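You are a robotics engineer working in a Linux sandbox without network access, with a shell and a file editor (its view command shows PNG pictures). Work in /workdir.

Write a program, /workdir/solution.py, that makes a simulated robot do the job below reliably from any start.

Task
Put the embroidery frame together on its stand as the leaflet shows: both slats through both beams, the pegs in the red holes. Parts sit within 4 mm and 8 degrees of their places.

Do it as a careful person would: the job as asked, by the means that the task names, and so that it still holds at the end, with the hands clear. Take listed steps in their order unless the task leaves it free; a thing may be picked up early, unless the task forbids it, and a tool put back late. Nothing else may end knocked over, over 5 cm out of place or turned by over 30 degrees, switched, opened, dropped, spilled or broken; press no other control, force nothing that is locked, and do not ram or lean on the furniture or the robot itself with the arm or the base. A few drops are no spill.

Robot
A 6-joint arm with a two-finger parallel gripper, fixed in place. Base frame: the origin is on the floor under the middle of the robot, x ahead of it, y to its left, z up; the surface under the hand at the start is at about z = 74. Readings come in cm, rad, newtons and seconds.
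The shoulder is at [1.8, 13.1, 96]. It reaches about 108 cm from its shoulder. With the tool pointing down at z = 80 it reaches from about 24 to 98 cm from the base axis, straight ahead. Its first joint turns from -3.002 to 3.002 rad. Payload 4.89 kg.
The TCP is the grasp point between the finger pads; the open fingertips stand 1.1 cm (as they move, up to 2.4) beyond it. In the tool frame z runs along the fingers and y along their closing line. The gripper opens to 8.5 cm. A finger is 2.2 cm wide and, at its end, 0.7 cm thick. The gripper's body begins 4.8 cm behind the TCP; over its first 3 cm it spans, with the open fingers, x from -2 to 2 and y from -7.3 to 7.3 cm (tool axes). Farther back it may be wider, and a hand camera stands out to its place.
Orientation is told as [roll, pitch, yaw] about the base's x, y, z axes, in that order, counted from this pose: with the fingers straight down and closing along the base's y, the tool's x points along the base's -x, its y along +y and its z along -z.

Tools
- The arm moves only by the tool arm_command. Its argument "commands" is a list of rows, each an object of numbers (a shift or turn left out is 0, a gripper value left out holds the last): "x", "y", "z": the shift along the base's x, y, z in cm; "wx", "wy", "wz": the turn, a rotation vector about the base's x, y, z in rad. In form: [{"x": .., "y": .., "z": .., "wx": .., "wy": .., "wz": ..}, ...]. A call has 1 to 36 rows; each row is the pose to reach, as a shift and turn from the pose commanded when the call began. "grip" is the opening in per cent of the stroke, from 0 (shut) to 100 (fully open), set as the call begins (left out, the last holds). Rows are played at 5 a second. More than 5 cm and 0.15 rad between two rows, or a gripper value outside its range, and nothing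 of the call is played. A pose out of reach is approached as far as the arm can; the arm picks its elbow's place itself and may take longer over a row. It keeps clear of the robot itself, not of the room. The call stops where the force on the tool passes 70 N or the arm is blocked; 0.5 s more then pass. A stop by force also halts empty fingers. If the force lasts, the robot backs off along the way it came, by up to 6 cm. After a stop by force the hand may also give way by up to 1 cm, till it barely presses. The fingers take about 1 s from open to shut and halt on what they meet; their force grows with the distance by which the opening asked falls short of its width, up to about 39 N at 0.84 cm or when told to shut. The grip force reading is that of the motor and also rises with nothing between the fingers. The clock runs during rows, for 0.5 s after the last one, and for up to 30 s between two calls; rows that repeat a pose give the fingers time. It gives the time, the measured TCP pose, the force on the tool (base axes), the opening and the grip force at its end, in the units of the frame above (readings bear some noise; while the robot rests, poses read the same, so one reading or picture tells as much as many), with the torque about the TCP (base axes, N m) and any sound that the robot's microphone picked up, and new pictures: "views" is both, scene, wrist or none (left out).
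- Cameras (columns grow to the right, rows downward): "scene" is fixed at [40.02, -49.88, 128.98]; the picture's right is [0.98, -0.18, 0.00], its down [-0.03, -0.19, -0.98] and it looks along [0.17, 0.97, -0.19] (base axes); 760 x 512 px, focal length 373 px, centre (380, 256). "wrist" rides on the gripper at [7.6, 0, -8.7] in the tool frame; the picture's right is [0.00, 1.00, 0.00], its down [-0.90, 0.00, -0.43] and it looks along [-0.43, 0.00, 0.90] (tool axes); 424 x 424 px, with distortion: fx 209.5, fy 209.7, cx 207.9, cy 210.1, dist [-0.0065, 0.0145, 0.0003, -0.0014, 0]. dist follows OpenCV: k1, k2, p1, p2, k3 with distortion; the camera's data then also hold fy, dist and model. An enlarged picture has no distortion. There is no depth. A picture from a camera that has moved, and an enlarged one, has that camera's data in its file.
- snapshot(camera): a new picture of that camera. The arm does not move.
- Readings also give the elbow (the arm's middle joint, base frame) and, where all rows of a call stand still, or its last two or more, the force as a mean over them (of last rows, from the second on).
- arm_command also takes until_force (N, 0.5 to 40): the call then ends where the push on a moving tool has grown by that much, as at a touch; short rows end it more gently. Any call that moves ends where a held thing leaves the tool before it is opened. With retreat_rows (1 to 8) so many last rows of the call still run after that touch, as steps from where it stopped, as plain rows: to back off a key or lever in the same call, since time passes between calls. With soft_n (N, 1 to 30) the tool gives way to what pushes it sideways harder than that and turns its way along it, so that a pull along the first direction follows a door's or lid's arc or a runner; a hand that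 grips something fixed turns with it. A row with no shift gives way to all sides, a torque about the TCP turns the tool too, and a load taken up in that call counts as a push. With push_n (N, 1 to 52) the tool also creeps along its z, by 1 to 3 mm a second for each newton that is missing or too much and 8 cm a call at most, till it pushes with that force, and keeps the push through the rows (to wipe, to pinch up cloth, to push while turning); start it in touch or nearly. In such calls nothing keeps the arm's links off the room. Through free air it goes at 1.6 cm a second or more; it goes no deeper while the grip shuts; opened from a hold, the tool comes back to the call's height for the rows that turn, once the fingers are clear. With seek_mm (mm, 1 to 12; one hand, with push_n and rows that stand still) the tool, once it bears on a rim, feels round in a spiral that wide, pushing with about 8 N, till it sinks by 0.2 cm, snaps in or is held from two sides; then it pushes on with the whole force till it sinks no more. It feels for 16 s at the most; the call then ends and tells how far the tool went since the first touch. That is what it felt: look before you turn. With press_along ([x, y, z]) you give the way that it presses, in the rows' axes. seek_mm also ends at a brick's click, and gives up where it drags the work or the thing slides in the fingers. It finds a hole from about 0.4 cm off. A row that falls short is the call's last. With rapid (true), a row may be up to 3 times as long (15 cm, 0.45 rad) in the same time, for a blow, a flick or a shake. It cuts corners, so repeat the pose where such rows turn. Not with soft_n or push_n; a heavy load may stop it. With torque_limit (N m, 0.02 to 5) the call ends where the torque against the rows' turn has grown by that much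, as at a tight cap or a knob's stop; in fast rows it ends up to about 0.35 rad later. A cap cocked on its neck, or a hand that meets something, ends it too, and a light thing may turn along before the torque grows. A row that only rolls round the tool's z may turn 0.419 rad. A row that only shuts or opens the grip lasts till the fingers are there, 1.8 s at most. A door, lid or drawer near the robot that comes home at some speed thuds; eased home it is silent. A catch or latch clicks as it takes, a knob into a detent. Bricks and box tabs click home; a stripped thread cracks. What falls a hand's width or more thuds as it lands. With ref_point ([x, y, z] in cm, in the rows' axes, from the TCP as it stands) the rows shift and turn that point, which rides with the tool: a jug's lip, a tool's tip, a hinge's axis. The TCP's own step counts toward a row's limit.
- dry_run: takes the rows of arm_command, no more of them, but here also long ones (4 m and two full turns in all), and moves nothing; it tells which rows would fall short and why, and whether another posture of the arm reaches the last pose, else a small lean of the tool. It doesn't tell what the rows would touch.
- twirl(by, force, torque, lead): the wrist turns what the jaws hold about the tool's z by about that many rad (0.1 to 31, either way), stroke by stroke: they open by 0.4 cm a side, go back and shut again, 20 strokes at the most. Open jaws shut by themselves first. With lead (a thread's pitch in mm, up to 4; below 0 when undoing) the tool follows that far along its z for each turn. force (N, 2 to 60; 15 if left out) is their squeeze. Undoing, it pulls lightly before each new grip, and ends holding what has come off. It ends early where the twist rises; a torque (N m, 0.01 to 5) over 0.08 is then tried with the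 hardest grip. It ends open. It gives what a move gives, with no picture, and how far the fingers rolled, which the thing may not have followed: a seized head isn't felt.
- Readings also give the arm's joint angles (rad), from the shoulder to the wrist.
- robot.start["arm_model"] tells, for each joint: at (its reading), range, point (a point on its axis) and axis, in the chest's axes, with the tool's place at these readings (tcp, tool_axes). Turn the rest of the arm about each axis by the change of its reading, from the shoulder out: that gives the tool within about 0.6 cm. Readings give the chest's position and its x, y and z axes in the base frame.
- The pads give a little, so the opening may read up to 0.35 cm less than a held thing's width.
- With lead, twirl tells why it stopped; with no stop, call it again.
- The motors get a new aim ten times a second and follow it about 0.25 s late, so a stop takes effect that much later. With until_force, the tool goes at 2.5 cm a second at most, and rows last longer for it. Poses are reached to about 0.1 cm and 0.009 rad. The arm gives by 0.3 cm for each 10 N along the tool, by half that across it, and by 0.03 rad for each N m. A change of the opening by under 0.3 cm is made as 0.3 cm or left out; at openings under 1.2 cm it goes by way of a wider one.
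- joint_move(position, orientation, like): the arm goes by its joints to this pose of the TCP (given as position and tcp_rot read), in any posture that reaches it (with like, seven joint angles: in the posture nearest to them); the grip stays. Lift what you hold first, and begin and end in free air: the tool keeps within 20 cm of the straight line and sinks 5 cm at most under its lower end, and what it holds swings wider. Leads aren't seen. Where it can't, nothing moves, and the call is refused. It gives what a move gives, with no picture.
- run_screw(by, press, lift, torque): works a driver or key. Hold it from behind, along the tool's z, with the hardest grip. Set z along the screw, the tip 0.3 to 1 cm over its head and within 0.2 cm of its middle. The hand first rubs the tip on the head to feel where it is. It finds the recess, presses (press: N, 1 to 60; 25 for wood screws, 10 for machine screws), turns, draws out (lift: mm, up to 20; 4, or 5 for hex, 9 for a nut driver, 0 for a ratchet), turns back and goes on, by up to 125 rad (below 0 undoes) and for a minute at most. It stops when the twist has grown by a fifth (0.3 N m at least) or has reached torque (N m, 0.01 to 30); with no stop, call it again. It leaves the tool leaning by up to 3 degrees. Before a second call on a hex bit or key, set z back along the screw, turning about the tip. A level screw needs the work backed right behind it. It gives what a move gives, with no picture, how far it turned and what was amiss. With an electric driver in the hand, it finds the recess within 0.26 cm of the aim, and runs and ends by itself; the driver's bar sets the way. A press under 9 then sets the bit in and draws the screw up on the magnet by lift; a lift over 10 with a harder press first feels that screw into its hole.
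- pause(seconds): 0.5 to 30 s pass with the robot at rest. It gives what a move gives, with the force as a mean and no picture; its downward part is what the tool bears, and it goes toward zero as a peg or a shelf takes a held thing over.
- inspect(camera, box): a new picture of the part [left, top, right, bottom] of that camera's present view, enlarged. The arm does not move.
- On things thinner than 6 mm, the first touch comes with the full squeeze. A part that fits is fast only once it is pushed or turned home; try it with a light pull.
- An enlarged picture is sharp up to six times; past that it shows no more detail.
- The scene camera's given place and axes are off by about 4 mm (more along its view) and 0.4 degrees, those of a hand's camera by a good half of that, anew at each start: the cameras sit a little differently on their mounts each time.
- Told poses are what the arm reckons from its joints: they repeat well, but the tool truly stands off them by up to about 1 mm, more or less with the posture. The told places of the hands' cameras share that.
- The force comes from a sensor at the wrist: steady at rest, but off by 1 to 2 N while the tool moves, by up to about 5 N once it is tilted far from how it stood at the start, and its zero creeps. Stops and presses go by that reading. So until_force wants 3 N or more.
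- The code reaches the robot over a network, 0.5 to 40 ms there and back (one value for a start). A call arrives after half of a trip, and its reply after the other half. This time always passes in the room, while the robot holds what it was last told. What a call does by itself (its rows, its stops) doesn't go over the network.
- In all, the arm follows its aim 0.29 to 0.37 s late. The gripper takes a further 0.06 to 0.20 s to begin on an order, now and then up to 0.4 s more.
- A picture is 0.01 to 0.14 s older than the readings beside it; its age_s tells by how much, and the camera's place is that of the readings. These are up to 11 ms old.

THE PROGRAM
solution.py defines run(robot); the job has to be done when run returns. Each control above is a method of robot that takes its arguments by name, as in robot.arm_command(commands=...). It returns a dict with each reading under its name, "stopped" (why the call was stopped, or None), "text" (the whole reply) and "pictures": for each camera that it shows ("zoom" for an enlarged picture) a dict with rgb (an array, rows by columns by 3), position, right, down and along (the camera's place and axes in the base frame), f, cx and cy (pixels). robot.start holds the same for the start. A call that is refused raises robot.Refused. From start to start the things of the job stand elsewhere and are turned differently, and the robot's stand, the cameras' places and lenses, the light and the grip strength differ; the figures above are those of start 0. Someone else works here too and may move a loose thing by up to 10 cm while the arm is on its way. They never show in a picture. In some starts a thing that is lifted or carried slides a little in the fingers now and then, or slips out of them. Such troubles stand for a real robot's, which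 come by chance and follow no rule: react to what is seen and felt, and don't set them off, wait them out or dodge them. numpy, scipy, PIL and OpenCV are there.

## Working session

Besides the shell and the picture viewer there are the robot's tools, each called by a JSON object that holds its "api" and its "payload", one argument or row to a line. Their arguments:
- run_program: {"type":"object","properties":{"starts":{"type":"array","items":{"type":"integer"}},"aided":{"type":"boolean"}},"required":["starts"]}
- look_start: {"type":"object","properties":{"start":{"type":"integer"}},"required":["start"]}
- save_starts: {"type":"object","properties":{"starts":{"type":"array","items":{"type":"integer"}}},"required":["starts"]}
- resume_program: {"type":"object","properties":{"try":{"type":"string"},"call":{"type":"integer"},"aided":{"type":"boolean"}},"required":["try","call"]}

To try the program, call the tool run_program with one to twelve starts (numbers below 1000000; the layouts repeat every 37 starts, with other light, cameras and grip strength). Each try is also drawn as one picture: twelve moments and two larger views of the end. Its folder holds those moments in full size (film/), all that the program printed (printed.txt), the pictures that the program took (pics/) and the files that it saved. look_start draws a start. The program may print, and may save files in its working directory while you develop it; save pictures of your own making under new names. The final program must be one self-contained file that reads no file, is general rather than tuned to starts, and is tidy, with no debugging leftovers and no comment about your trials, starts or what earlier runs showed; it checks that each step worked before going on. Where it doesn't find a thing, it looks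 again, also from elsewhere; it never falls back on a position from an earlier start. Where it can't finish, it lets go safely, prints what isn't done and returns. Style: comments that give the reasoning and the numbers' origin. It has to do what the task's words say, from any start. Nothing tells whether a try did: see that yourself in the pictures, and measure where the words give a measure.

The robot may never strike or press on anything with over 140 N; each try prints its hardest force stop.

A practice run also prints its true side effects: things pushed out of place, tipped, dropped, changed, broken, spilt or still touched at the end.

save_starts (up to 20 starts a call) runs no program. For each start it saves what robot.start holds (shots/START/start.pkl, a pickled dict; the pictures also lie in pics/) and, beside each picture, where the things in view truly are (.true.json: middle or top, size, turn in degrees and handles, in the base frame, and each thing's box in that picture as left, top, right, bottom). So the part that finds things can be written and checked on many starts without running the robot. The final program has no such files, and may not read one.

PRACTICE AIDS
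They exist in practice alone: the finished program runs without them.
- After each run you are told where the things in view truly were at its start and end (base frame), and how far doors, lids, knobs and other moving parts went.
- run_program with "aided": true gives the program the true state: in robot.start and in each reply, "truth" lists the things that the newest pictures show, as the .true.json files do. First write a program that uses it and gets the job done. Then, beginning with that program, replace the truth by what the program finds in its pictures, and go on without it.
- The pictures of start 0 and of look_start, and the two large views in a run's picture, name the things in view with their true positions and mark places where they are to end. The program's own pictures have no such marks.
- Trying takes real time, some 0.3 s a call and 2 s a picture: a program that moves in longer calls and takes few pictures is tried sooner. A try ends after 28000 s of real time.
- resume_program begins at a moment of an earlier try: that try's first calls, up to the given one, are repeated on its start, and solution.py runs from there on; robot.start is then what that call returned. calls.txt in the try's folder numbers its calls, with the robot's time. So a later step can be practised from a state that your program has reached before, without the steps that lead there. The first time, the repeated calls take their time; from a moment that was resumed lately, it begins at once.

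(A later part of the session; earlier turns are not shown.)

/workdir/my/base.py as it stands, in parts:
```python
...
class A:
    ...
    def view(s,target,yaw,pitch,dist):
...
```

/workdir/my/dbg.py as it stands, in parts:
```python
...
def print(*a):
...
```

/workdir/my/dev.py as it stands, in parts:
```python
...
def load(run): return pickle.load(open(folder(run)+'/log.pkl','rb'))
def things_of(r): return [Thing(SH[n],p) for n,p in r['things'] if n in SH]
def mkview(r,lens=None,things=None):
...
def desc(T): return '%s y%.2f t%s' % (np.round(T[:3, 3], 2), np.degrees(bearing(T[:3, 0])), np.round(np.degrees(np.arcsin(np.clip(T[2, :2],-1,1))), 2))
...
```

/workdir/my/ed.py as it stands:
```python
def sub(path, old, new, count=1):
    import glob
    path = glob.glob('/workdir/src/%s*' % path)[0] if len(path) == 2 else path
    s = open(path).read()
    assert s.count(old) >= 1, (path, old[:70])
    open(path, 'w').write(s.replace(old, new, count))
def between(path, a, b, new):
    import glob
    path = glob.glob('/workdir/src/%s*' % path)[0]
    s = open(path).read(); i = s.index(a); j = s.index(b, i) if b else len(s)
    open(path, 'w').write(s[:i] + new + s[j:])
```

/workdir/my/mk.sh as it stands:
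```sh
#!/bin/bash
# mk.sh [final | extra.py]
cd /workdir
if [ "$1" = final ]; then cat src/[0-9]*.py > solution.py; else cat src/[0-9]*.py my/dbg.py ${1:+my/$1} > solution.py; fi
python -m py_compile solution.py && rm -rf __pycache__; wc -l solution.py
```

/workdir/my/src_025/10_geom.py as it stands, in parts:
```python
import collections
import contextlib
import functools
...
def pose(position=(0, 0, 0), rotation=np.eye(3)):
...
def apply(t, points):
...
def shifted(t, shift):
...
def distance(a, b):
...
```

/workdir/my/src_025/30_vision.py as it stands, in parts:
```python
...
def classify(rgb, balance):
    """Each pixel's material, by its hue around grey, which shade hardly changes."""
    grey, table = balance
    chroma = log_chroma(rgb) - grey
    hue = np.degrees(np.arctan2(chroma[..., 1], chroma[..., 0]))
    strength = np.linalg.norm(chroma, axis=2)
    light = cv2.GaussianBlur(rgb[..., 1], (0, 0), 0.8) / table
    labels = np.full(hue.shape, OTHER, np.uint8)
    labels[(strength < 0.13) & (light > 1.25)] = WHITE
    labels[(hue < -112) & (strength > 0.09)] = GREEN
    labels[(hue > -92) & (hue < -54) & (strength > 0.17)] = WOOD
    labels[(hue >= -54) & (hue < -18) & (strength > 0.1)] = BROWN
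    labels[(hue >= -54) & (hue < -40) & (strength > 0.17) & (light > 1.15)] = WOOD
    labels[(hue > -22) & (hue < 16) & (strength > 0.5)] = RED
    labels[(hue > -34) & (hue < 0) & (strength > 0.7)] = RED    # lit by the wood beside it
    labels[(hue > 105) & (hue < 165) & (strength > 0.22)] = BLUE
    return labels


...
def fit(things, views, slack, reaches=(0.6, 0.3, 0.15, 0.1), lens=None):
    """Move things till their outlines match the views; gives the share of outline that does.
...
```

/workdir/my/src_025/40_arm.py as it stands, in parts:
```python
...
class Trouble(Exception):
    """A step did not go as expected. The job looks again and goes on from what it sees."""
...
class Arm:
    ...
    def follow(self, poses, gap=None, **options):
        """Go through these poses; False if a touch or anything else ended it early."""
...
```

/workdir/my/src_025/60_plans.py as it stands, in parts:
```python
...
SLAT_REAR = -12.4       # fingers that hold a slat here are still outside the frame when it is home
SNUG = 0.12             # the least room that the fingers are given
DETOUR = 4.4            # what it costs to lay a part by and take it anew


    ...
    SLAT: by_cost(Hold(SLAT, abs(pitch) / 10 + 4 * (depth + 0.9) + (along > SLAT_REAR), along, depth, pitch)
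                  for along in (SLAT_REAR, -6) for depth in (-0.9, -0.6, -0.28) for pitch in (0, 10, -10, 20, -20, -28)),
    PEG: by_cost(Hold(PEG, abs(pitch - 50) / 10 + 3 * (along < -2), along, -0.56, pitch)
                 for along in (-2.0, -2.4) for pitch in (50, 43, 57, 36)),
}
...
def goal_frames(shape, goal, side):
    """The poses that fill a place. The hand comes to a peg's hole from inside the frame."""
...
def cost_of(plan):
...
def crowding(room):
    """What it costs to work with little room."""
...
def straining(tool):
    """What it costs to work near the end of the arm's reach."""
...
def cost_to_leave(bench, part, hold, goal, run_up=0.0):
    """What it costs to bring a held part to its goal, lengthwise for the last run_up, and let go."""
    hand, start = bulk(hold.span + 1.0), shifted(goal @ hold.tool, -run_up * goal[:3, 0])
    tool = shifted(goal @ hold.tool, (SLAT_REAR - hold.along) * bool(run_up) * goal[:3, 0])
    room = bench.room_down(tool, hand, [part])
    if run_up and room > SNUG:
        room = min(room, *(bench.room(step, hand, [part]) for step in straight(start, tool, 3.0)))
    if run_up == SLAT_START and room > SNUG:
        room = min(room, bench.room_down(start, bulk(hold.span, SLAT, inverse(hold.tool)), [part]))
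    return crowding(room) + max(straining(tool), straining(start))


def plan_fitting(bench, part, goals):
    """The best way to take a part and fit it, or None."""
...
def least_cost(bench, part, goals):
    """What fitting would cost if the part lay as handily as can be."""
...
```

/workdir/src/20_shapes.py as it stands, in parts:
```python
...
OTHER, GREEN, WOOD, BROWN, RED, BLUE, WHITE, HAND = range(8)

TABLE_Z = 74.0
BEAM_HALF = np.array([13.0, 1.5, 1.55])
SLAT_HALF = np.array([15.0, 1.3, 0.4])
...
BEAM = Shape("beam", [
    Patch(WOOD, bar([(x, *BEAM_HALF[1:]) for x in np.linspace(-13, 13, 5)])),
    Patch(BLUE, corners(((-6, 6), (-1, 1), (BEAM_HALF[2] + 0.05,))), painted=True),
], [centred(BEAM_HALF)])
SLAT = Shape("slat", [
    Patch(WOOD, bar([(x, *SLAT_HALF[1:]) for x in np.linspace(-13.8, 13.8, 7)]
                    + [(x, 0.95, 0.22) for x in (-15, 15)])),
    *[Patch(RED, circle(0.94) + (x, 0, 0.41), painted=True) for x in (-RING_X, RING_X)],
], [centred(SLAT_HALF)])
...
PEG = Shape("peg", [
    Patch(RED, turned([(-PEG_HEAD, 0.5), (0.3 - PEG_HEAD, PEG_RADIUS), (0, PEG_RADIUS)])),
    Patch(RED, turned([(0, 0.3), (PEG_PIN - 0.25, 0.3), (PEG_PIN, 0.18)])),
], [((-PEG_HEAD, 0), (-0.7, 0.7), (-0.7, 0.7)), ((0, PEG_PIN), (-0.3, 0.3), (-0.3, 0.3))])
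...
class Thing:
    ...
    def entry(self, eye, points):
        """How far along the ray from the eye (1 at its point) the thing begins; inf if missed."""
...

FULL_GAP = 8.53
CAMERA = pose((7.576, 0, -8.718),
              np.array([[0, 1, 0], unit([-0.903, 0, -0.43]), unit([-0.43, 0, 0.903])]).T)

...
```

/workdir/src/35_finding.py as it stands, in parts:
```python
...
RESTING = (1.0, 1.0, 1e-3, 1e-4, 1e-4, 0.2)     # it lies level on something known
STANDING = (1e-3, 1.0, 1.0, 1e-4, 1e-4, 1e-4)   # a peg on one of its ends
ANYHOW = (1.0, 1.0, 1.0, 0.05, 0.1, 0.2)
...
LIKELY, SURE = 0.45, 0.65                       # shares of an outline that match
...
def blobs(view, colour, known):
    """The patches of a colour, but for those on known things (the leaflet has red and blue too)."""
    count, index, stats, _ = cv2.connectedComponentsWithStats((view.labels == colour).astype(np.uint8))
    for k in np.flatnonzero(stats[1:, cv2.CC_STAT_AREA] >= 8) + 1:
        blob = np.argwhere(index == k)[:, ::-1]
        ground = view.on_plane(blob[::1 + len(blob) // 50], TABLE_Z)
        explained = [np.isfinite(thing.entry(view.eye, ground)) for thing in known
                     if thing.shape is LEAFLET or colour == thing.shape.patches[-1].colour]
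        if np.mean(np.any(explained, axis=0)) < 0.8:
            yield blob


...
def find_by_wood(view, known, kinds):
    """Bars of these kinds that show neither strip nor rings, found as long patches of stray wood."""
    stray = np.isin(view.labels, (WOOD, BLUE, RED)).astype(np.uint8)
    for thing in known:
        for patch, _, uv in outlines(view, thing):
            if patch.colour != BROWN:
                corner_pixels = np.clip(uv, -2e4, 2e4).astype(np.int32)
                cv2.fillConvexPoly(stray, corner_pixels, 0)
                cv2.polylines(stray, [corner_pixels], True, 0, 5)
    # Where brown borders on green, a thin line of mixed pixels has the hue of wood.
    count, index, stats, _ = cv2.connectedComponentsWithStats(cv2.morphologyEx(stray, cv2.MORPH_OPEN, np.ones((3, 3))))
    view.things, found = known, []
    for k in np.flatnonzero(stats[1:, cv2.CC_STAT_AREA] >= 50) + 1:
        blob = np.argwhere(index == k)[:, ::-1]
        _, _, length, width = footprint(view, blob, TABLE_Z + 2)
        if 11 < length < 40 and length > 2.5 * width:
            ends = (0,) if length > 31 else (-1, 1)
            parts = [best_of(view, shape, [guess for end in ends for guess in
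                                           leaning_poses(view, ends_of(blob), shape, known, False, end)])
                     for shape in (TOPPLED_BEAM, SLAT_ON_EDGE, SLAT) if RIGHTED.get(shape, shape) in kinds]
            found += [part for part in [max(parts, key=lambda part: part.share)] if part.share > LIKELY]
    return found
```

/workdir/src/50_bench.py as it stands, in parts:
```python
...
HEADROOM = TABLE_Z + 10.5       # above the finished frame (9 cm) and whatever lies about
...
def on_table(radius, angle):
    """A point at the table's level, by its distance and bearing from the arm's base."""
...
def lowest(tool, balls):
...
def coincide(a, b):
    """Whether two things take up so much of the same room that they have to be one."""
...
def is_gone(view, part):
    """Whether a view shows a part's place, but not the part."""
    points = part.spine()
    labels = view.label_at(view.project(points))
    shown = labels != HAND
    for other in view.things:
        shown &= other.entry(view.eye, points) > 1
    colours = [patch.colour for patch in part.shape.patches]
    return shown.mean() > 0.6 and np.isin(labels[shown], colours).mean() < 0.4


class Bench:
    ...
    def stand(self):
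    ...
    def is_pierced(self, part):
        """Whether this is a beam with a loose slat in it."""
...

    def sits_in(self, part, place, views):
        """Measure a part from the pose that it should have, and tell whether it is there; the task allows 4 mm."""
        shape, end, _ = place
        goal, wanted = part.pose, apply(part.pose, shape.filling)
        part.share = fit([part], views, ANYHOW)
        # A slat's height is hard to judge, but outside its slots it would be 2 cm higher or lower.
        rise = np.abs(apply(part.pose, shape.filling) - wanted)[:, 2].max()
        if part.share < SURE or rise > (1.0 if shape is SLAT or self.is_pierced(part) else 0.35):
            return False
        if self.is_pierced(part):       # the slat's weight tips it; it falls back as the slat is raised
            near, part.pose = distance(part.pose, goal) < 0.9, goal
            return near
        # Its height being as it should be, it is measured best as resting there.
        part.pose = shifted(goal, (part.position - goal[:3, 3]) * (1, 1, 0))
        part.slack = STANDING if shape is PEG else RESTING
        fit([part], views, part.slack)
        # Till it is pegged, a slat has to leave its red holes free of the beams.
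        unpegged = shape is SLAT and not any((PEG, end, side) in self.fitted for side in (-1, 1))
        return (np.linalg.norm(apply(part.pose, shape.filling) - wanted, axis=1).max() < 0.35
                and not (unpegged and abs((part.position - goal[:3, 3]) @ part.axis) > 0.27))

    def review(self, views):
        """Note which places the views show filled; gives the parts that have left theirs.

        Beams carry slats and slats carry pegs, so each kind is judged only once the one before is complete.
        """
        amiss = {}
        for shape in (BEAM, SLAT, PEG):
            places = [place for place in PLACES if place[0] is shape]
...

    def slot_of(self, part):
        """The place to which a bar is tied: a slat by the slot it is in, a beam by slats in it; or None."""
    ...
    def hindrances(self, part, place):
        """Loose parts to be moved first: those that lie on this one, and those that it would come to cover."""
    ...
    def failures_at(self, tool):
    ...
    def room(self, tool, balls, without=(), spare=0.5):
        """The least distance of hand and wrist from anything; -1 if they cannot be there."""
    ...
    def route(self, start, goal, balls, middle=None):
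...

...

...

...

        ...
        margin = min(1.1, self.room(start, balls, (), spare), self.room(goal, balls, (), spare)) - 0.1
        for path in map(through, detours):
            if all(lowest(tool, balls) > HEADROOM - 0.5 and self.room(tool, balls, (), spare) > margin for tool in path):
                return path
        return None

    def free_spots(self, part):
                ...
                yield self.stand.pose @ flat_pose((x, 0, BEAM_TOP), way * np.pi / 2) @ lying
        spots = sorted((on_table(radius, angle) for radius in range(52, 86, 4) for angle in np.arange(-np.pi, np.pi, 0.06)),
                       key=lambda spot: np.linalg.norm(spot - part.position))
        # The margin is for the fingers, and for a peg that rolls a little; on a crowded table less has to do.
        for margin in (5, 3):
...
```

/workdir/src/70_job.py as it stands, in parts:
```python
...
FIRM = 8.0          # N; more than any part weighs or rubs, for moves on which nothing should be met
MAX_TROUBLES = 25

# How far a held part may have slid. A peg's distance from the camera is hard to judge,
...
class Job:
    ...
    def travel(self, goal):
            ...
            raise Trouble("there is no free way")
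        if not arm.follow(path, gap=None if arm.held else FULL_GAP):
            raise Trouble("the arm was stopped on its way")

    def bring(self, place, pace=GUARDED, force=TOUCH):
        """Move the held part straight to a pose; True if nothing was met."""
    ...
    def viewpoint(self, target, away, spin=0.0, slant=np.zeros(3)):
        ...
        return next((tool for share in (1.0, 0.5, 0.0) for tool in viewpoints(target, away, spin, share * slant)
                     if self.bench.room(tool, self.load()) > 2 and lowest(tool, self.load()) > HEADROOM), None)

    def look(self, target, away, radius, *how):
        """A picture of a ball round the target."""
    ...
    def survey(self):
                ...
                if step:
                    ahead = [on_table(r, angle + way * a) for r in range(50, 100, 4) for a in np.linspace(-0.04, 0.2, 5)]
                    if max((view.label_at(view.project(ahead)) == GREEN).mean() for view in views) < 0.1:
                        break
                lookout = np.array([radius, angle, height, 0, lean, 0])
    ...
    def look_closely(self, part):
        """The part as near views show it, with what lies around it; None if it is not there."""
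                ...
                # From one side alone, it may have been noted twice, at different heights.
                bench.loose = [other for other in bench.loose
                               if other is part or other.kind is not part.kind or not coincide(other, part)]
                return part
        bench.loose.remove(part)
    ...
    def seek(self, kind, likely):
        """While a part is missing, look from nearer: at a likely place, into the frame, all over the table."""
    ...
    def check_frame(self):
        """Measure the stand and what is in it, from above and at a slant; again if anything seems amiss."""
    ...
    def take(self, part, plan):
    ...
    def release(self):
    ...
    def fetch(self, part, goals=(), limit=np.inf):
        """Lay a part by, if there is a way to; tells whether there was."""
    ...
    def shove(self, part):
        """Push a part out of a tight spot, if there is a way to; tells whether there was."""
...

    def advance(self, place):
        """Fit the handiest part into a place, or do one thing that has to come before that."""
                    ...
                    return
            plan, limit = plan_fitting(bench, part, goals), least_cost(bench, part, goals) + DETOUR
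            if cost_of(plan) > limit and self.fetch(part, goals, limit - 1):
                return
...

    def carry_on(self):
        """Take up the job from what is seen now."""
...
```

```bash
cd /workdir/my && cat > t24.py <<'EOF'
from dev import *
import re,os
for d in sorted(glob.glob('/workdir/runs/0[12]*')):
    if not os.path.exists(d+'/dbg.txt') or not os.path.exists(d+'/log.pkl'): continue
    L=open(d+'/dbg.txt').read().split('\n'); log=None
    for i,l in enumerate(L):
        if l.startswith('>>>>') and ('peg slipped' in l or 'peg was dropped' in l):
            c=[m for m in L[max(0,i-4):i] if m.startswith(' #') and 'picture' not in m][-1]
            n=int(c.split()[0][1:]); pos=np.array(eval(re.search(r'\[[^\]]*\]',c).group(0)))
            try: log=log or pickle.load(open(d+'/log.pkl','rb'))
            except Exception: break
            before=[r for r in log if r['n']<n][-1]; after=[r for r in log if r['n']>n and 'check_frame' in r['where']]
            if not after: continue
            old=[p[:3,3] for nm,p in before['things'] if nm=='peg']
            new=[p[:3,3] for r in after[:1]+[r for r in log if r['n']>after[0]['n'] and 'measure' in r['where']][:1] for nm,p in r['things'] if nm=='peg' and min([np.linalg.norm(p[:3,3]-o) for o in old]+[99])>1.5]
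            print(d[-11:],'real' if 'slipped' in l else 'forc',n,c.split()[2][:22].ljust(22),pos, 'moved', [round(float(np.linalg.norm((q-pos)[:2]))) for q in new[:1]], np.round(new[0],0) if new else '')
EOF
python t24.py
```

```text
014_start43 real 118 rise<travel<set_peg    [16.16 54.58 84.83] moved [10] [ 9. 61. 75.]
/014_start8 real 139 travel<set_peg<fill    [36.7  47.75 89.16] moved [8] [32. 55. 75.]
019_start27 real 163 travel<set_peg<advance [47.96 60.89 89.13] moved [3] [47. 64. 75.]
019_start27 real 182 travel<set_peg<advance [52.08 75.24 89.17] moved [] 
019_start27 real 216 travel<set_peg<advance [41.51 65.91 89.05] moved [6] [39. 72. 75.]
019_start29 real 208 rise<travel<set_peg    [48.66 69.81 87.04] moved [1] [50. 70. 75.]
019_start36 real 204 travel<set_peg<advance [22.5  53.51 89.18] moved [8] [21. 61. 75.]
020_start10 real 221 travel<set_peg<advance [56.68 58.24 89.13] moved [6] [53. 62. 75.]
020_start18 real 137 travel<lay_by<fetch    [25.78 85.45 87.35] moved [7] [22. 91. 75.]
/020_start4 real 236 travel<set_peg<advance [49.65 60.66 89.11] moved [11] [49. 71. 75.]
/020_start5 real 252 rise<travel<set_peg    [42.91 72.56 80.53] moved [] 
/020_start7 real 132 travel<lay_by<fetch    [56.44 71.46 87.4 ] moved [4] [53. 70. 75.]
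021_start30 real 175 travel<set_peg<advance [20.44 67.99 89.11] moved [31] [47. 84. 75.]
021_start30 real 211 travel<set_peg<advance [30.22 54.33 87.81] moved [10] [20. 54. 75.]
021_start30 real 256 travel<set_peg<advance [47.42 66.69 87.81] moved [5] [52. 68. 75.]
021_start33 real 163 travel<set_peg<advance [42.1  57.78 87.32] moved [7] [49. 56. 75.]
021_start33 real 186 rise<travel<set_peg    [48.9  59.3  81.01] moved [34] [19. 76. 75.]
021_start33 real 251 bring<lay_by<fetch     [24.04 81.61 79.91] moved [1] [24. 82. 75.]
021_start33 real 276 travel<set_peg<advance [48.87 70.36 88.06] moved [12] [59. 75. 75.]
/022_start2 real 213 travel<lay_by<fetch    [26.47 91.28 87.26] moved [1] [28. 92. 75.]
022_start44 real 131 rise<travel<lay_by     [61.97 72.76 85.56] moved [] 
022_start44 real 157 bring<lay_by<fetch     [51.76 70.09 82.39] moved [1] [51. 71. 75.]
022_start58 real 190 travel<lay_by<fetch    [37.31 73.43 86.77] moved [1] [37. 75. 75.]
022_start95 real 142 rise<travel<set_peg    [27.   71.28 86.34] moved [7] [32. 76. 75.]
023_start46 forc 266 travel<set_peg<advance [42.76 68.49 89.06] moved [2] [45. 69. 75.]
023_start46 forc 306 travel<set_peg<advance [53.58 63.2  89.11] moved [13] [41. 66. 75.]
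023_start47 forc 298 bring<set_peg<advance  [53.11 42.38 88.66] moved [2] [52. 44. 80.]
023_start47 forc 350 bring<set_peg<advance  [71.39 43.65 84.51] moved [3] [74. 45. 77.]
023_start49 forc 204 bring<set_peg<advance  [61.95 41.28 84.24] moved [3] [64. 43. 77.]
023_start49 forc 354 bring<set_peg<advance  [61.48 41.11 84.57] moved [1] [62. 42. 81.]
023_start50 forc 411 bring<lay_by<fetch     [46.63 72.54 76.64] moved [1] [47. 72. 75.]
023_start52 forc 328 travel<set_peg<advance [17.11 72.34 88.86] moved [2] [15. 72. 75.]
023_start52 forc 359 travel<set_peg<advance [33.03 68.56 89.26] moved [0] [33. 68. 75.]
023_start53 forc 92 travel<lay_by<fetch    [43.6  53.85 93.24] moved [31] [32. 83. 75.]
023_start54 real 275 travel<set_peg<advance [29.71 51.38 87.61] moved [2] [28. 53. 75.]
023_start54 forc 331 bring<set_peg<advance  [44.71 34.36 87.19] moved [2] [44. 36. 80.]
023_start54 forc 363 bring<lay_by<fetch     [43.69 59.93 78.42] moved [2] [45. 61. 75.]
023_start54 forc 442 bring<set_peg<advance  [55.96 45.84 84.94] moved [4] [58. 49. 77.]
024_start62 forc 124 travel<lay_by<fetch    [44.59 60.71 87.41] moved [47] [74. 25. 76.]
024_start62 forc 242 travel<set_peg<advance [39.96 52.73 89.13] moved [11] [29. 56. 75.]
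024_start62 real 269 rise<travel<lay_by     [33.46 58.28 80.27] moved [] 
024_start62 forc 374 bring<lay_by<fetch     [33.14 59.67 77.89] moved [3] [36. 61. 75.]
024_start63 forc 227 rise<travel<lay_by     [48.36 86.81 86.75] moved [1] [49. 87. 75.]
024_start63 forc 297 travel<lay_by<fetch    [40.94 61.78 87.07] moved [1] [40. 61. 75.]
024_start63 forc 327 rise<travel<lay_by     [41.48 62.54 83.7 ] moved [] 
024_start64 forc 195 bring<set_peg<advance  [61.86 46.2  84.78] moved [5] [65. 50. 77.]
024_start66 forc 268 travel<set_peg<advance [56.09 60.65 87.87] moved [12] [49. 71. 75.]
024_start66 forc 358 bring<set_peg<advance  [75.95 55.52 83.14] moved [7] [79. 61. 77.]
024_start66 real 452 rise<travel<lay_by     [49.73 90.09 84.33] moved [] 
024_start67 forc 232 bring<set_peg<advance  [48.13 37.58 85.06] moved [2] [50. 36. 80.]
024_start68 forc 354 bring<lay_by<fetch     [29.05 79.41 85.17] moved [7] [27. 86. 75.]
024_start70 real 299 rise<travel<set_peg    [21.02 81.66 87.15] moved [4] [25. 83. 75.]
024_start70 forc 328 travel<set_peg<advance [22.52 82.14 89.04] moved [6] [28. 83. 75.]
025_start72 forc 86 bring<lay_by<fetch     [39.53 57.82 77.7 ] moved [1] [39. 59. 75.]
025_start72 forc 282 travel<set_peg<advance [56.92 61.68 88.16] moved [5] [54. 66. 75.]
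025_start73 real 394 bring<lay_by<fetch     [25.14 53.65 83.3 ] moved [2] [24. 53. 75.]
025_start73 real 515 travel<set_peg<advance [27.69 81.43 88.98] moved [6] [25. 76. 77.]
025_start73 real 657 travel<set_peg<advance [29.83 68.98 89.13] moved [6] [24. 68. 75.]
025_start74 forc 224 bring<set_peg<advance  [52.27 45.3  82.9 ] moved [5] [55. 50. 77.]
025_start74 forc 287 rise<travel<lay_by     [51.6  59.36 83.27] moved [] 
025_start74 forc 336 travel<set_peg<advance [58.72 59.79 89.17] moved [12] [47. 58. 75.]
025_start80 forc 273 travel<set_peg<advance [52.62 46.84 89.  ] moved [14] [46. 59. 75.]
025_start81 forc 246 rise<travel<lay_by     [62.14 72.55 83.99] moved [] 
025_start82 forc 261 rise<travel<set_peg    [19.18 76.37 83.64] moved [7] [16. 82. 75.]
026_start84 real 375 travel<set_peg<advance [48.24 62.83 89.13] moved [] 
026_start85 real 245 travel<set_peg<advance [ 9.76 61.8  89.19] moved [5] [10. 67. 75.]
026_start85 forc 303 bring<set_peg<advance  [39.53 38.72 84.8 ] moved [2] [37. 38. 77.]
026_start86 forc 213 travel<set_peg<advance [58.38 62.27 88.12] moved [17] [41. 61. 75.]
026_start87 real 306 travel<lay_by<fetch    [47.05 76.2  87.06] moved [5] [50. 80. 75.]
026_start87 forc 380 travel<set_peg<advance [52.48 66.81 89.12] moved [16] [36. 67. 75.]
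026_start88 forc 371 bring<lay_by<fetch     [33.56 78.95 77.85] moved [1] [34. 79. 75.]
026_start89 forc 320 bring<set_peg<advance  [39.88 46.98 84.81] moved [3] [41. 49. 77.]
026_start90 forc 160 travel<lay_by<fetch    [41.97 54.99 93.27] moved [15] [28. 61. 75.]
026_start90 forc 253 travel<set_peg<advance [50.53 63.55 89.02] moved [4] [53. 66. 75.]
026_start91 forc 390 travel<set_peg<advance [41.26 47.76 89.06] moved [15] [33. 36. 75.]
026_start93 forc 273 travel<set_peg<advance [31.06 56.82 87.73] moved [4] [30. 53. 75.]
026_start93 forc 309 bring<set_peg<advance  [57.18 40.96 83.59] moved [52] [17. 74. 75.]
026_start94 forc 164 bring<lay_by<fetch     [11.91 79.19 82.27] moved [3] [15. 79. 75.]
026_start94 real 232 travel<set_peg<advance [39.96 71.63 87.47] moved [3] [40. 75. 75.]
026_start94 real 355 rise<travel<set_peg    [40.12 74.16 87.16] moved [] 
```

```bash
cd /workdir && python - <<'EOF'
import sys; sys.path.insert(0,'my')
from ed import *
between('50','    def sits_in(self','    def review(self','''    def sits_in(self, part, place, views):
        """Measure a part from the pose that it should have, and tell whether it is there."""
        shape, end, _ = place
        goal, wanted = part.pose, apply(part.pose, shape.filling)
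        part.share = fit([part], views, ANYHOW)
        shift = part.position - goal[:3, 3]
        # A slat that hangs in a beam tips it in its cradles; it falls back as the slat is raised.
        if part.share > SURE and abs(part.pose[2, 1]) > 0.04 and np.linalg.norm(shift) < 0.9 and self.is_pierced(part):
            part.pose = shifted(goal, (shift @ goal[:3, 0]) * goal[:3, 0])
            return True
        # A slat's height is hard to judge, but outside its slots it would be 2 cm higher or lower.
        rise = np.abs(apply(part.pose, shape.filling) - wanted)[:, 2].max()
        if part.share < SURE or rise > (1.0 if shape is SLAT else 0.35):
            return False
        # Its height being as it should be, it is measured best as resting there.
        part.pose, part.slack = shifted(goal, shift * (1, 1, 0)), STANDING if shape is PEG else RESTING
        fit([part], views, part.slack)
        # The task allows 4 mm. Till it is pegged, a slat also has to leave its red holes free of the
        # beams. A part that was found wanting has to do better, or a near miss would pass by turns.
        doubt = 0.07 * (place not in self.fitted)
        unpegged = shape is SLAT and not any((PEG, end, side) in self.fitted for side in (-1, 1))
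        return (np.linalg.norm(apply(part.pose, shape.filling) - wanted, axis=1).max() < 0.35 - doubt
                and not (unpegged and abs((part.position - goal[:3, 3]) @ part.axis) > 0.27 - doubt))

''')
sub('70','''        if not arm.follow(path, gap=None if arm.held else FULL_GAP):
            raise Trouble("the arm was stopped on its way")
''','''        if not arm.follow(path, gap=None if arm.held else FULL_GAP):
            self.bench.misses.append(goal)
            raise Trouble("the arm was stopped on its way")
''')
sub('70','''                     if self.bench.room(tool, self.load()) > 2 and lowest(tool, self.load()) > HEADROOM), None)
''','''                     if self.bench.room(tool, self.load()) > 2 and lowest(tool, self.load()) > HEADROOM
                     and not self.bench.failures_at(tool)), None)
''')
sub('60','''    return crowding(room) + max(straining(tool), straining(start))
''','''    return crowding(room) + max(straining(tool), straining(start)) + 2 * bench.failures_at(start)
''')
sub('70','''            plan, limit = plan_fitting(bench, part, goals), least_cost(bench, part, goals) + DETOUR
''','''            # If another part sticks in the place and could not be got at, this one may be what is in the way.
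            if any(bench.slot_of(other) == place for other in bench.loose if other is not part):
                if self.fetch(part):
                    return
                continue
            plan, limit = plan_fitting(bench, part, goals), least_cost(bench, part, goals) + DETOUR
''')
EOF
cd my && python t22.py 2>&1 | cut -c1-260 && python t19.py 026_start96 165 | cut -c1-330
```

```text
025_start77 114 134 [('beam', (0, -1)), ('beam', (0, 1))] [('slat', '[77.11  9.64 76.3 ] y-58.82 t[0. 0.]')]
  study 6s [('slat', '[64.4 15.  77.5] y-45.65 t[-10.3   -0.78]', np.float64(0.88), (-1, 0)), ('slat', '[77.13  9.57 76.3 ] y-58.67 t[-0. -0.]', np.float64(0.86), None)]
  amiss [] [('beam', (0, -1)), ('beam', (0, 1))]
  plan (np.float64(3.6991536941409913), -6, '[64.4 15.  77.5] y134.35 t[10.3   0.78]', ['[64.15 14.76 79.55] y134.63 t[0.   0.76]'])
025_start75 194 214 [('beam', (0, -1)), ('beam', (0, 1))] [('slat', '[76.52 25.3  76.3 ] y-69.33 t[-0.  0.]')]
  study 7s [('slat', '[54.58 23.91 74.4 ] y-41.35 t[0. 0.]', np.float64(0.88), None), ('slat', '[76.56 25.3  76.3 ] y110.72 t[0. 0.]', np.float64(0.97), None), ('slat', '[54.81 24.47 77.79] y-43.47 t[-13.25  -1.65]', np.float64(0.86), (-1, 0))]
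  amiss [] [('beam', (0, -1)), ('beam', (0, 1))]
  plan (np.float64(2.0251487355901236), -6, '[54.81 24.47 77.79] y136.53 t[13.25  1.65]', ['[54.74 24.4  79.55] y136.51 t[-0.    1.69]'])
025_start83 160 180 [('beam', (0, -1)), ('beam', (0, 1))] [('slat', '[77.73 23.88 76.3 ] y113.58 t[ 0. -0.]'), ('slat', '[77.73 23.88 76.3 ] y113.58 t[ 0. -0.]')]
  study 7s [('slat', '[35.99 55.58 77.06] y147.56 t[-11.45   0.82]', np.float64(0.91), (-1, 0)), ('slat', '[77.96 23.89 76.3 ] y-66.41 t[ 0. -0.]', np.float64(0.89), None)]
  amiss [] [('beam', (0, -1)), ('beam', (0, 1))]
  plan (np.float64(3.1042863301844275), -6, '[35.99 55.58 77.06] y-32.44 t[11.45 -0.82]', ['[35.87 55.39 79.55] y-32.38 t[-0.   -0.84]'])
025_start78 191 208 [('beam', (0, -1)), ('beam', (0, 1)), ('slat', (-1, 0))] []
  study 8s [('slat', '[44.51 66.04 77.74] y143.75 t[-6.16  0.77]', np.float64(0.9), (1, 0)), ('slat', '[44.9  66.77 76.3 ] y-32.32 t[0. 0.]', np.float64(0.96), None), ('slat', '[44.39 68.81 74.4 ] y-31.57 t[0. 0.]', np.float64(0.95), None)]
  amiss [] [('beam', (0, -1)), ('beam', (0, 1)), ('slat', (-1, 0))]
  plan (np.float64(4.087594359525115), -6, '[44.51 66.04 77.74] y-36.25 t[ 6.16 -0.77]', ['[44.38 65.87 79.55] y-36.33 t[-0.   -0.77]'])
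023_start56 169 193 [('beam', (0, -1)), ('beam', (0, 1)), ('slat', (-1, 0))] [('slat', '[74.03 27.53 74.4 ] y-45.91 t[-0.  0.]')]
  study 9s [('slat', '[74.03 27.53 74.4 ] y-45.91 t[-0.  0.]', 0.9, None), ('beam', '[59.99 56.45 75.55] y41.47 t[ 0. -0.]', np.float64(0.85), None), ('slat', '[48.91 74.66 74.4 ] y135.73 t[-0.  0.]', np.float64(0.85), None), ('beam', '[66.02 48.7  75.55] y39.
  amiss [('beam', '[67.79 42.41 79.9 ] y43.68 t[-5.1  0.7]')] [('beam', (0, -1)), ('beam', (0, 1)), ('slat', (-1, 0))]
[('leaflet', '[62.9  64.78 74.  ] y-34.72 t[-0.  0.]'), ('stand', '[50.51 48.23 74.  ] y46.59 t[-0. -0.]'), ('slat rest', '[73.38 30.1  74.  ] y127.46 t[0. 0.]'), ('peg block', '[24.4  76.77 74.  ] y45.16 t[-0.  0.]'), ('beam', '[56.65 42.42 79.55] y46.59 t[-0. -0.]'), ('beam', '[44.31 54.04 79.55] y46.73 t[-0. -0.]'), ('peg', '
[60.14 26.42 81.5 ] y-35.90 t[-0. -0.] covered False hind [] fit 1.4377203662042142 least 1.4377203662042142 fetch 0.0 0.0 19
   0 [ 0.  0. -1.] 22.0 2.39 [0.0, 0.0]
   0 [ 0.3  0.  -0.9] 17.9 2.44 [0.8, 0.8]
   0 [-0.3  0.  -0.9] 26.5 2.69 [0.8, 0.8]
   0 [ 0.   0.2 -1. ] 17.8 2.49 [1.0, 1.0]
   0 [ 0.  -0.2 -1. ] 26.3 1.99 [1.0, 1.0]
   0 [ 0.  0. -1.] 22.1 2.79 [1.0, 1.0]
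   -5 [ 0.  0. -1.] 19.8 1.63 [1.0, 1.0]
   5 [ 0.  0. -1.] 24.5 2.90 [1.0, 1.0]
[61.03 26.11 77.6 ] y-46.74 t[-8.71 -0.16] covered True hind [] fit inf least 1.4377203662042142 fetch inf inf 25
   0 [ 0.  0. -1.] 23.5 -1.00 []
   0 [ 0.3  0.  -0.9] 20.6 -1.00 []
   0 [-0.3  0.  -0.9] 26.1 -1.00 []
   0 [ 0.   0.2 -1. ] 19.0 -1.00 []
   0 [ 0.  -0.2 -1. ] 25.6 -1.00 []
   0 [ 0.  0. -1.] 23.6 -1.00 []
   -5 [ 0.  0. -1.] 21.9 -1.00 []
   5 [ 0.  0. -1.] 25.4 -1.00 []
[63.76 23.74 75.43] y-9.25 t[4.42 1.11] covered False hind [] fit inf least 1.4377203662042142 fetch inf inf 19
   0 [ 0.  0. -1.] 8.8 -1.00 []
   0 [ 0.3  0.  -0.9] 10.3 -1.00 []
   0 [-0.3  0.  -0.9] 5.8 -1.00 []
   0 [ 0.   0.2 -1. ] 5.3 -1.00 []
   0 [ 0.  -0.2 -1. ] 12.5 -1.00 []
   0 [ 0.  0. -1.] 8.8 -1.00 []
   -5 [ 0.  0. -1.] 10.3 -1.00 []
   5 [ 0.  0. -1.] 7.5 -1.00 []
[63.75 23.74 75.46] y-9.23 t[4.62 1.08] covered False hind [] fit inf least 1.4377203662042142 fetch inf inf 19
   0 [ 0.  0. -1.] 8.8 -1.00 []
   0 [ 0.3  0.  -0.9] 10.3 -1.00 []
   0 [-0.3  0.  -0.9] 5.9 -1.00 []
   0 [ 0.   0.2 -1. ] 5.3 -1.00 []
   0 [ 0.  -0.2 -1. ] 12.6 -1.00 []
   0 [ 0.  0. -1.] 8.8 -1.00 []
   -5 [ 0.  0. -1.] 10.3 -1.00 []
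   5 [ 0.  0. -1.] 7.5 -1.00 []
```

```bash
cd /workdir && python - <<'EOF'
import sys; sys.path.insert(0,'my')
from ed import *
sub('50','''        shown &= other.entry(view.eye, points) > 1
''','''        shown &= (other.entry(view.eye, points) > 1) | (other is part)
''')
sub('70','''                bench.loose = [other for other in bench.loose
                               if other is part or other.kind is not part.kind or not coincide(other, part)]
''','''                for other in [other for other in bench.loose if other is not part and other.kind is part.kind]:
                    if coincide(other, part) or part.shape is not PEG and any(is_gone(view, other) for view in views):
                        bench.loose.remove(other)
''')
EOF
cat > my/t25.py <<'EOF'
from dev import *
import re
# how often would a bar be struck off after a close look, and which
for d in sorted(glob.glob('/workdir/runs/02[56]*')):
    log=pickle.load(open(d+'/log.pkl','rb'))
    for i,r in enumerate(log[:-2]):
        if 'scan<look_closely' in r['where'] and log[i+1]['where'].startswith('look<look_closely') and log[i+2]['where'].startswith('look<look_closely'):
            f=[f for f in log[i+2]['fits'] if f[4].startswith(('look_closely','refit'))]
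            if not f or f[-1][0]=='peg' or f[-1][3]<0.65: continue
            th=things_of(log[i+2]); part=min([t for t in th if t.shape.name==f[0][0]],key=lambda t:distance(t.pose,f[0][1])); part.pose=f[-1][2]
            vs=[mkview(x,things=th) for x in log[i:i+3]]
            for o in th:
                if o is not part and o.kind is part.kind and not coincide(o,part) and any(is_gone(v,o) for v in vs):
                    print(d[-11:],r['n'],part.shape.name,desc(part.pose),'| gone',desc(o.pose),'q%.2f'%fit([Thing(o.shape,o.pose)],[mkview(x,things=[t for t in th if t is not o]) for x in log[i:i+3]],(1e-3,)*6,(0.1,)))
EOF
cd my && python t25.py
```

```text
025_start83 210 beam [49.86 56.1  79.84] y57.45 t[-0.01 -9.9 ] | gone [64.32 46.88 79.55] y57.57 t[-0.  0.] q0.80
025_start83 455 beam [49.86 56.08 79.55] y57.68 t[-0.  0.] | gone [64.35 46.91 79.55] y57.42 t[-0.  0.] q0.84
025_start83 509 beam [49.8  56.06 79.55] y57.66 t[-0. -0.] | gone [64.33 46.91 79.55] y57.45 t[-0.  0.] q0.78
026_start96 143 slat [61.02 26.12 77.59] y-46.74 t[-8.57  0.05] | gone [60.14 26.42 81.5 ] y-35.90 t[-0. -0.] q0.02
```

```bash
cd /workdir/my && python v.py 025_start83 4 lab 210-214
```

```text
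(no output)
```

View /workdir/my/s.png

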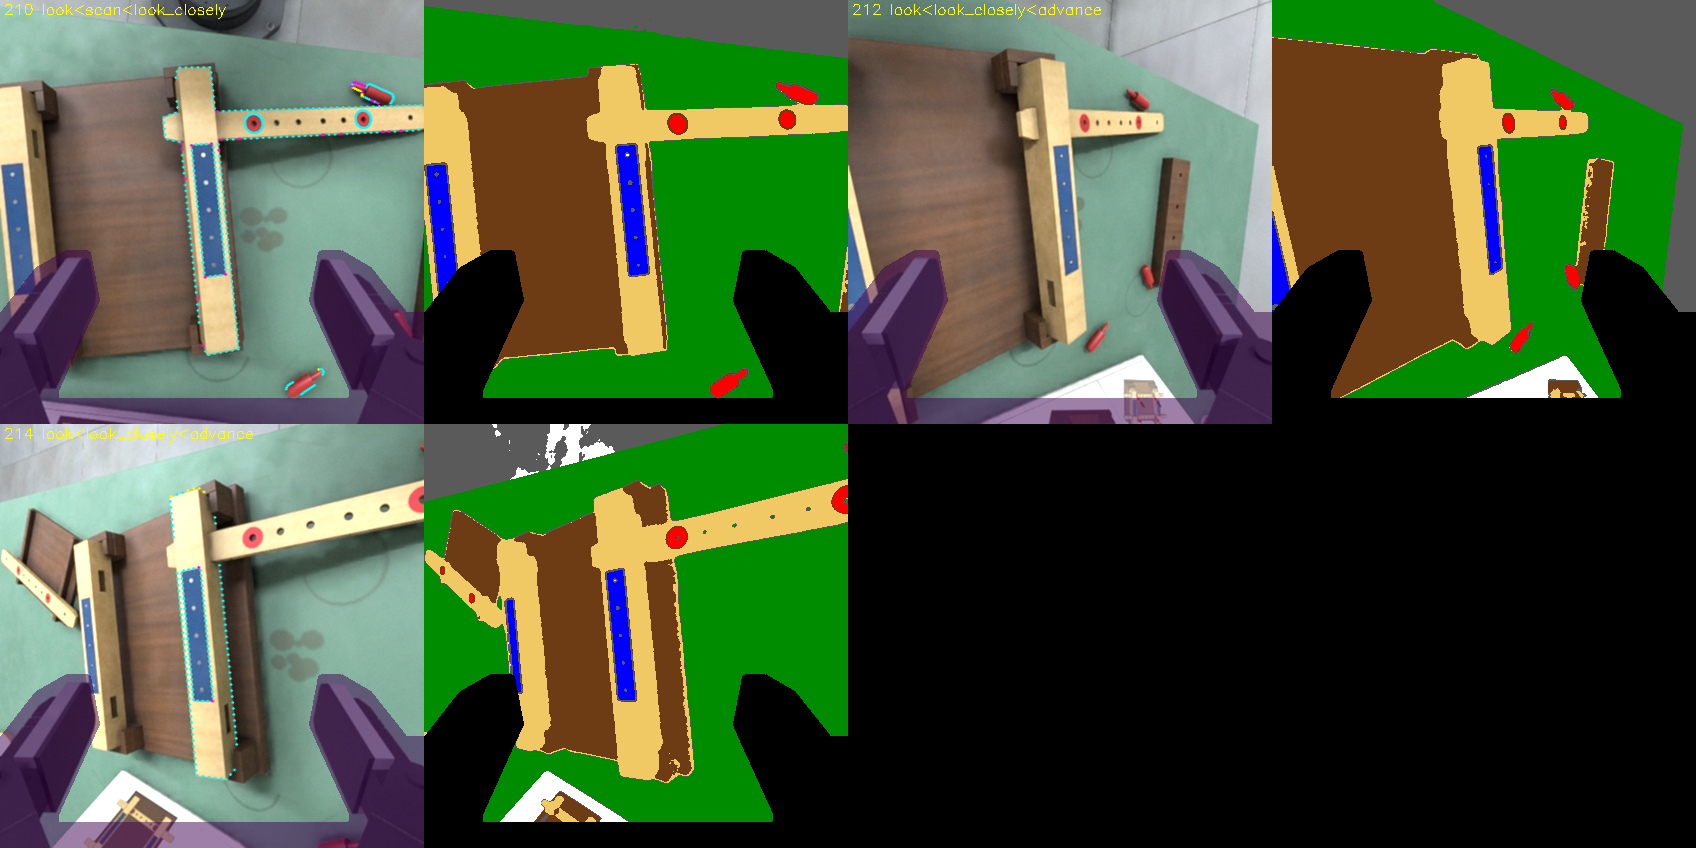

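```bash
cd /workdir && python - <<'EOF'
import sys; sys.path.insert(0,'my')
from ed import *
sub('50','''    shown = labels != HAND
''','''    shown = ~np.isin(labels, (HAND, OTHER))     # the seams between two colours are neither
''')
EOF
cd my && python t25.py; cd .. && awk 'length>120{print FILENAME": "FNR": "length}' src/*.py; python - <<'EOF'
import ast,glob,re,collections
src=''.join(open(f).read() for f in sorted(glob.glob('/workdir/src/[0-9]*.py')))
t=ast.parse(src)
defs=set()
for n in ast.walk(t):
    if isinstance(n,(ast.FunctionDef,ast.ClassDef)): defs.add(n.name)
    if isinstance(n,ast.Name) and isinstance(n.ctx,ast.Store): defs.add(n.id)
    if isinstance(n,ast.Attribute) and isinstance(n.ctx,ast.Store): defs.add(n.attr)
uses=collections.Counter()
for n in ast.walk(t):
    if isinstance(n,ast.Name) and isinstance(n.ctx,ast.Load): uses[n.id]+=1
    if isinstance(n,ast.Attribute) and isinstance(n.ctx,ast.Load): uses[n.attr]+=1
print('unused',[d for d in defs if not uses[d]])
for f in ast.walk(t):
    if isinstance(f,ast.FunctionDef):
        st={n.id for n in ast.walk(f) if isinstance(n,ast.Name) and isinstance(n.ctx,ast.Store)}|{a.arg for a in f.args.args}
        ld={n.id for n in ast.walk(f) if isinstance(n,ast.Name) and isinstance(n.ctx,ast.Load)}
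        u=st-ld-{'_','self'}
        if u: print(f.name,u)
EOF
```

```text
026_start96 143 slat [61.02 26.12 77.59] y-46.74 t[-8.57  0.05] | gone [60.14 26.42 81.5 ] y-35.90 t[-0. -0.] q0.02
src/50_bench.py: 304: 121
src/50_bench.py: 317: 124
src/60_plans.py: 43: 121
src/70_job.py: 89: 121
unused ['_', '__init__', 'run']
blobs {'count'}
find_by_wood {'count'}
```

```bash
cd /workdir && python - <<'EOF'
import sys; sys.path.insert(0,'my')
from ed import *
sub('10','import collections\n','''"""Put the embroidery frame together on its stand, in the leaflet's order.

1. Both beams go into the stand's cradles, blue strip up.
2. Each slat is pushed through both beams, till it stands out evenly.
3. The four pegs go into the red holes.

Everything is found with the hand's camera: its colours tell what a thing is, and its
outline, matched to the edges in the picture, tells how it lies. Grips and ways are
chosen against a model of the hand and of all that was seen, and near anything the arm
moves so that it stops at a touch. A part is measured before the fingers close and again
before it is fitted, and the whole frame is measured after each part. When something is
not as expected, as after a slip or when somebody has moved a thing, the hand is emptied,
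the table is surveyed anew, and the job goes on from what is seen then.
"""

import collections
''')
sub('20','TABLE_Z = 74.0\n','TABLE_Z = 74.0          # as the task tells it\n')
sub('20','''FULL_GAP = 8.53
CAMERA = pose(''','''FULL_GAP = 8.53
# Where the camera is said to sit; Job.calibrate finds how far it truly is from there.
CAMERA = pose(''')
sub('30','''    """Each pixel's material, by its hue around grey, which shade hardly changes."""
''','''    """Each pixel's material, by its hue around grey, which shade hardly changes.

    The limits lie halfway between the hues (degrees) that the materials have in the pictures.
    """
''')
sub('35','''    count, index, stats, _ = cv2.connectedComponentsWithStats((view''','''    _, index, stats, _ = cv2.connectedComponentsWithStats((view''')
sub('35','''    count, index, stats, _ = cv2.connectedComponentsWithStats(cv2.morph''','''    _, index, stats, _ = cv2.connectedComponentsWithStats(cv2.morph''')
sub('50','''        spots = sorted((on_table(radius, angle) for radius in range(52, 86, 4) for angle in np.arange(-np.pi, np.pi, 0.06)),
                       key=lambda spot: np.linalg.norm(spot - part.position))
''','''        spots = [on_table(radius, angle) for radius in range(52, 86, 4) for angle in np.arange(-np.pi, np.pi, 0.06)]
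        spots.sort(key=lambda spot: np.linalg.norm(spot - part.position))
''')
sub('50','''        for path in map(through, detours):
            if all(lowest(tool, balls) > HEADROOM - 0.5 and self.room(tool, balls, (), spare) > margin for tool in path):
                return path
        return None
''','''        return next((path for path in map(through, detours) if all(
            lowest(tool, balls) > HEADROOM - 0.5 and self.room(tool, balls, (), spare) > margin
            for tool in path)), None)
''')
sub('60','''                  for along in (SLAT_REAR, -6) for depth in (-0.9, -0.6, -0.28) for pitch in (0, 10, -10, 20, -20, -28)),
''','''                  for along in (SLAT_REAR, -6) for depth in (-0.9, -0.6, -0.28)
                  for pitch in (0, 10, -10, 20, -20, -28)),
''')
sub('60','''DETOUR = 4.4            # what it costs to lay a part by and take it anew
''','''# Costs only rank the choices: a grip from straight above, with room all round, costs 0.
DETOUR = 4.4            # what it costs to lay a part by and take it anew
''')
sub('70','''                    ahead = [on_table(r, angle + way * a) for r in range(50, 100, 4) for a in np.linspace(-0.04, 0.2, 5)]
''','''                    ahead = [on_table(r, angle + way * a)
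                             for r in range(50, 100, 4) for a in np.linspace(-0.04, 0.2, 5)]
''')
sub('70','''MAX_TROUBLES = 25
''','''MAX_TROUBLES = 25   # each of the eight parts may go wrong three times
''')
between('70','    def advance(self','    def carry_on','''    def work_on(self, part, place, goals):
        """Fit a part, or do one thing that has to come before that; False if neither can be done."""
        bench = self.bench
        for other in list(bench.hindrances(part, place)):
            other = self.look_closely(other)
            if other is None or other in bench.hindrances(part, place) and self.fetch(other):
                return True
        part = self.look_closely(part)
        if part is None:
            return True     # the choice is made anew without it
        if bench.slot_of(part) not in (None, place):
            return False
        if bench.is_pierced(part):      # it may be in its place after all, and only tipped
            self.check_frame()
            if part not in bench.loose:
                return True
        # If another part sticks in the place and could not be got at, this one may be what is in the way.
        if any(bench.slot_of(other) == place for other in bench.loose if other is not part):
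            return self.fetch(part)
        plan, limit = plan_fitting(bench, part, goals), least_cost(bench, part, goals) + DETOUR
        if cost_of(plan) > limit and self.fetch(part, goals, limit - 1):
            return True
        if plan is None:
            return self.fetch(part, goals) or self.shove(part)
        self.take(part, plan)
        {BEAM: self.lay_beam, SLAT: self.thread_slat, PEG: self.set_peg}[part.shape](plan, place)
        bench.fitted[place] = self.release()
        self.check_frame()
        return True

    def advance(self, place):
        """Come a step nearer to filling a place, with the handiest part that lends itself."""
        bench, (shape, _, side) = self.bench, place
        goals = goal_frames(shape, bench.goal(place), side)

        def effort(part):
            return (bench.slot_of(part) != place, part.share < SURE, len(list(bench.hindrances(part, place))),
                    cost_of(plan_fitting(bench, part, goals)))

        if not any(part.kind is shape for part in bench.loose):
            self.seek(shape, bench.stand.position)
        parts = sorted((part for part in bench.loose if part.kind is shape), key=effort)
        if not any(self.work_on(part, place, goals) for part in parts):
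            raise Trouble(f"no {shape.name} is to be had")

''')
EOF
awk 'length>120{print FILENAME": "FNR": "length}' src/*.py; for f in src/*.py; do tail -c 3 $f | xxd | head -1; done; ls shots | wc -l; grep -n "#" src/*.py | grep -i "start\b\|trial\|run \|tries\|earlier" | head
```

```text
37
src/20_shapes.py:63:# Long things run along their x. Sections in between keep an outline whole when
src/20_shapes.py:88:# The things below have their origin on the table. The beams run along the stand's x.
src/40_arm.py:5:# Sizes and joint ranges are those that robot.start["arm_model"] tells.
src/60_plans.py:5:SLAT_START = 25.8       # a slat this far out of its place has its tip just before the first beam
src/60_plans.py:37:# rear end; if that would start out of reach, farther forward, and the grip is shiftedbash: xxd: command not found
bash: xxd: command not found
bash: xxd: command not found
bash: xxd: command not found
bash: xxd: command not found
bash: xxd: command not found
bash: xxd: command not found
bash: xxd: command not found
```

{"api": "save_starts", "payload": {
  "starts": [1234,20011,345678,777777,999999,54321]
}}

```text
shots/1234: start.pkl, pics/000_scene.true.json, pics/000_wrist.true.json
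shots/20011: start.pkl, pics/000_scene.true.json, pics/000_wrist.true.json
shots/345678: start.pkl, pics/000_scene.true.json, pics/000_wrist.true.json
shots/777777: start.pkl, pics/000_scene.true.json, pics/000_wrist.true.json
shots/999999: start.pkl, pics/000_scene.true.json, pics/000_wrist.true.json
shots/54321: start.pkl, pics/000_scene.true.json, pics/000_wrist.true.json
```

```bash
cd /workdir && python - <<'EOF'
import pickle,glob,json,numpy as np
rows=[]
for d in sorted(glob.glob('shots/*'),key=lambda s:int(s.split('/')[1])):
    s=pickle.load(open(d+'/start.pkl','rb')); n=int(d.split('/')[1])
    t=json.load(open(d+'/pics/000_scene.true.json'))
    t=t if isinstance(t,list) else t.get('things',t)
    st=[x for x in t if 'stand' in str(x.get('name',x))][:1] if isinstance(t,list) else t
    k=[k for k in s if 'chest' in k and 'pos' in k][0]
    if n>36 or n in (1234%37,20011%37,345678%37,777777%37,999999%37,54321%37):
        print(n,n%37,s['position'],s['tcp_rot'],s[k],st and st[0].get('middle'),np.round(s['arm_model'][0]['point'] if isinstance(s['arm_model'],list) else s['arm_model']['joints'][0]['point'],1) if False else '', round(s['pictures']['wrist']['f'],1))
EOF
my/mk.sh && grep -n -B2 -A1 "^# -----" solution.py | sed -n 1,60p | grep -v "^--" | head -50
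```

```text
0 0 [52.12, 28.76, 105.81] [0.0, 0.0, 0.0] [0.0, 0.01, 96.03] None  209.5
5 5 [11.85, 43.83, 107.34] [0.0, 0.0, 0.0] [0.01, -0.01, 96.0] None  209.5
13 13 [55.9, 30.75, 100.86] [0.0, -0.002, 0.0] [0.02, -0.01, 95.99] None  209.5
24 24 [52.85, 8.24, 108.54] [0.0, 0.0, 0.0] [0.01, 0.01, 96.0] None  209.5
31 31 [13.95, 54.91, 104.38] [0.0, 0.0, 0.0] [-0.0, -0.01, 96.01] None  209.5
1234 13 [12.98, 61.41, 101.96] [-0.002, 0.002, 0.0] [-0.0, 0.0, 96.0] None  209.5
20011 31 [22.71, 41.37, 104.34] [-0.002, 0.0, 0.002] [-0.0, 0.0, 95.98] None  209.5
54321 5 [51.73, 21.57, 100.19] [0.0, 0.0, 0.0] [0.01, -0.01, 96.01] None  209.5
345678 24 [11.79, 46.54, 105.27] [0.0, 0.0, 0.0] [-0.01, -0.02, 96.02] None  209.5
777777 0 [12.96, 44.65, 105.05] [0.0, 0.0, 0.0] [-0.01, -0.01, 96.02] None  209.5
999999 0 [31.38, 49.43, 101.46] [0.0, 0.002, 0.002] [-0.01, 0.01, 96.0] None  209.5
2158 solution.py
25-from scipy.spatial.transform import Rotation
26-
27:# ----------------------------------------------------------------------------
28-# Geometry. Lengths are cm, angles rad, and a pose is a 4 x 4 matrix.
29:# ----------------------------------------------------------------------------
30-
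120-
121-
122:# ----------------------------------------------------------------------------
123-# The kit. All sizes were measured in enlarged pictures of the hand camera.
124:# ----------------------------------------------------------------------------
125-
267-
268-
269:# ----------------------------------------------------------------------------
270-# The hand, in the tool's axes: the maker's figures, and the rest from pictures.
271:# ----------------------------------------------------------------------------
272-
309-
310-
311:# ----------------------------------------------------------------------------
312-# Seeing
313:# ----------------------------------------------------------------------------
314-
571-
572-
573:# ----------------------------------------------------------------------------
574-# Finding things
575:# ----------------------------------------------------------------------------
576-
874-
875-
876:# ----------------------------------------------------------------------------
877-# The arm
878:# ----------------------------------------------------------------------------
879-
1017-
1018-
1019:# ----------------------------------------------------------------------------
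1020-# The bench: where things are, and where there is room
1021:# ----------------------------------------------------------------------------
1022-
1346-
1347-
1348:# ----------------------------------------------------------------------------
1349-# Choosing how to take a part
1350:# ----------------------------------------------------------------------------
1351-
1588-
1589-
```

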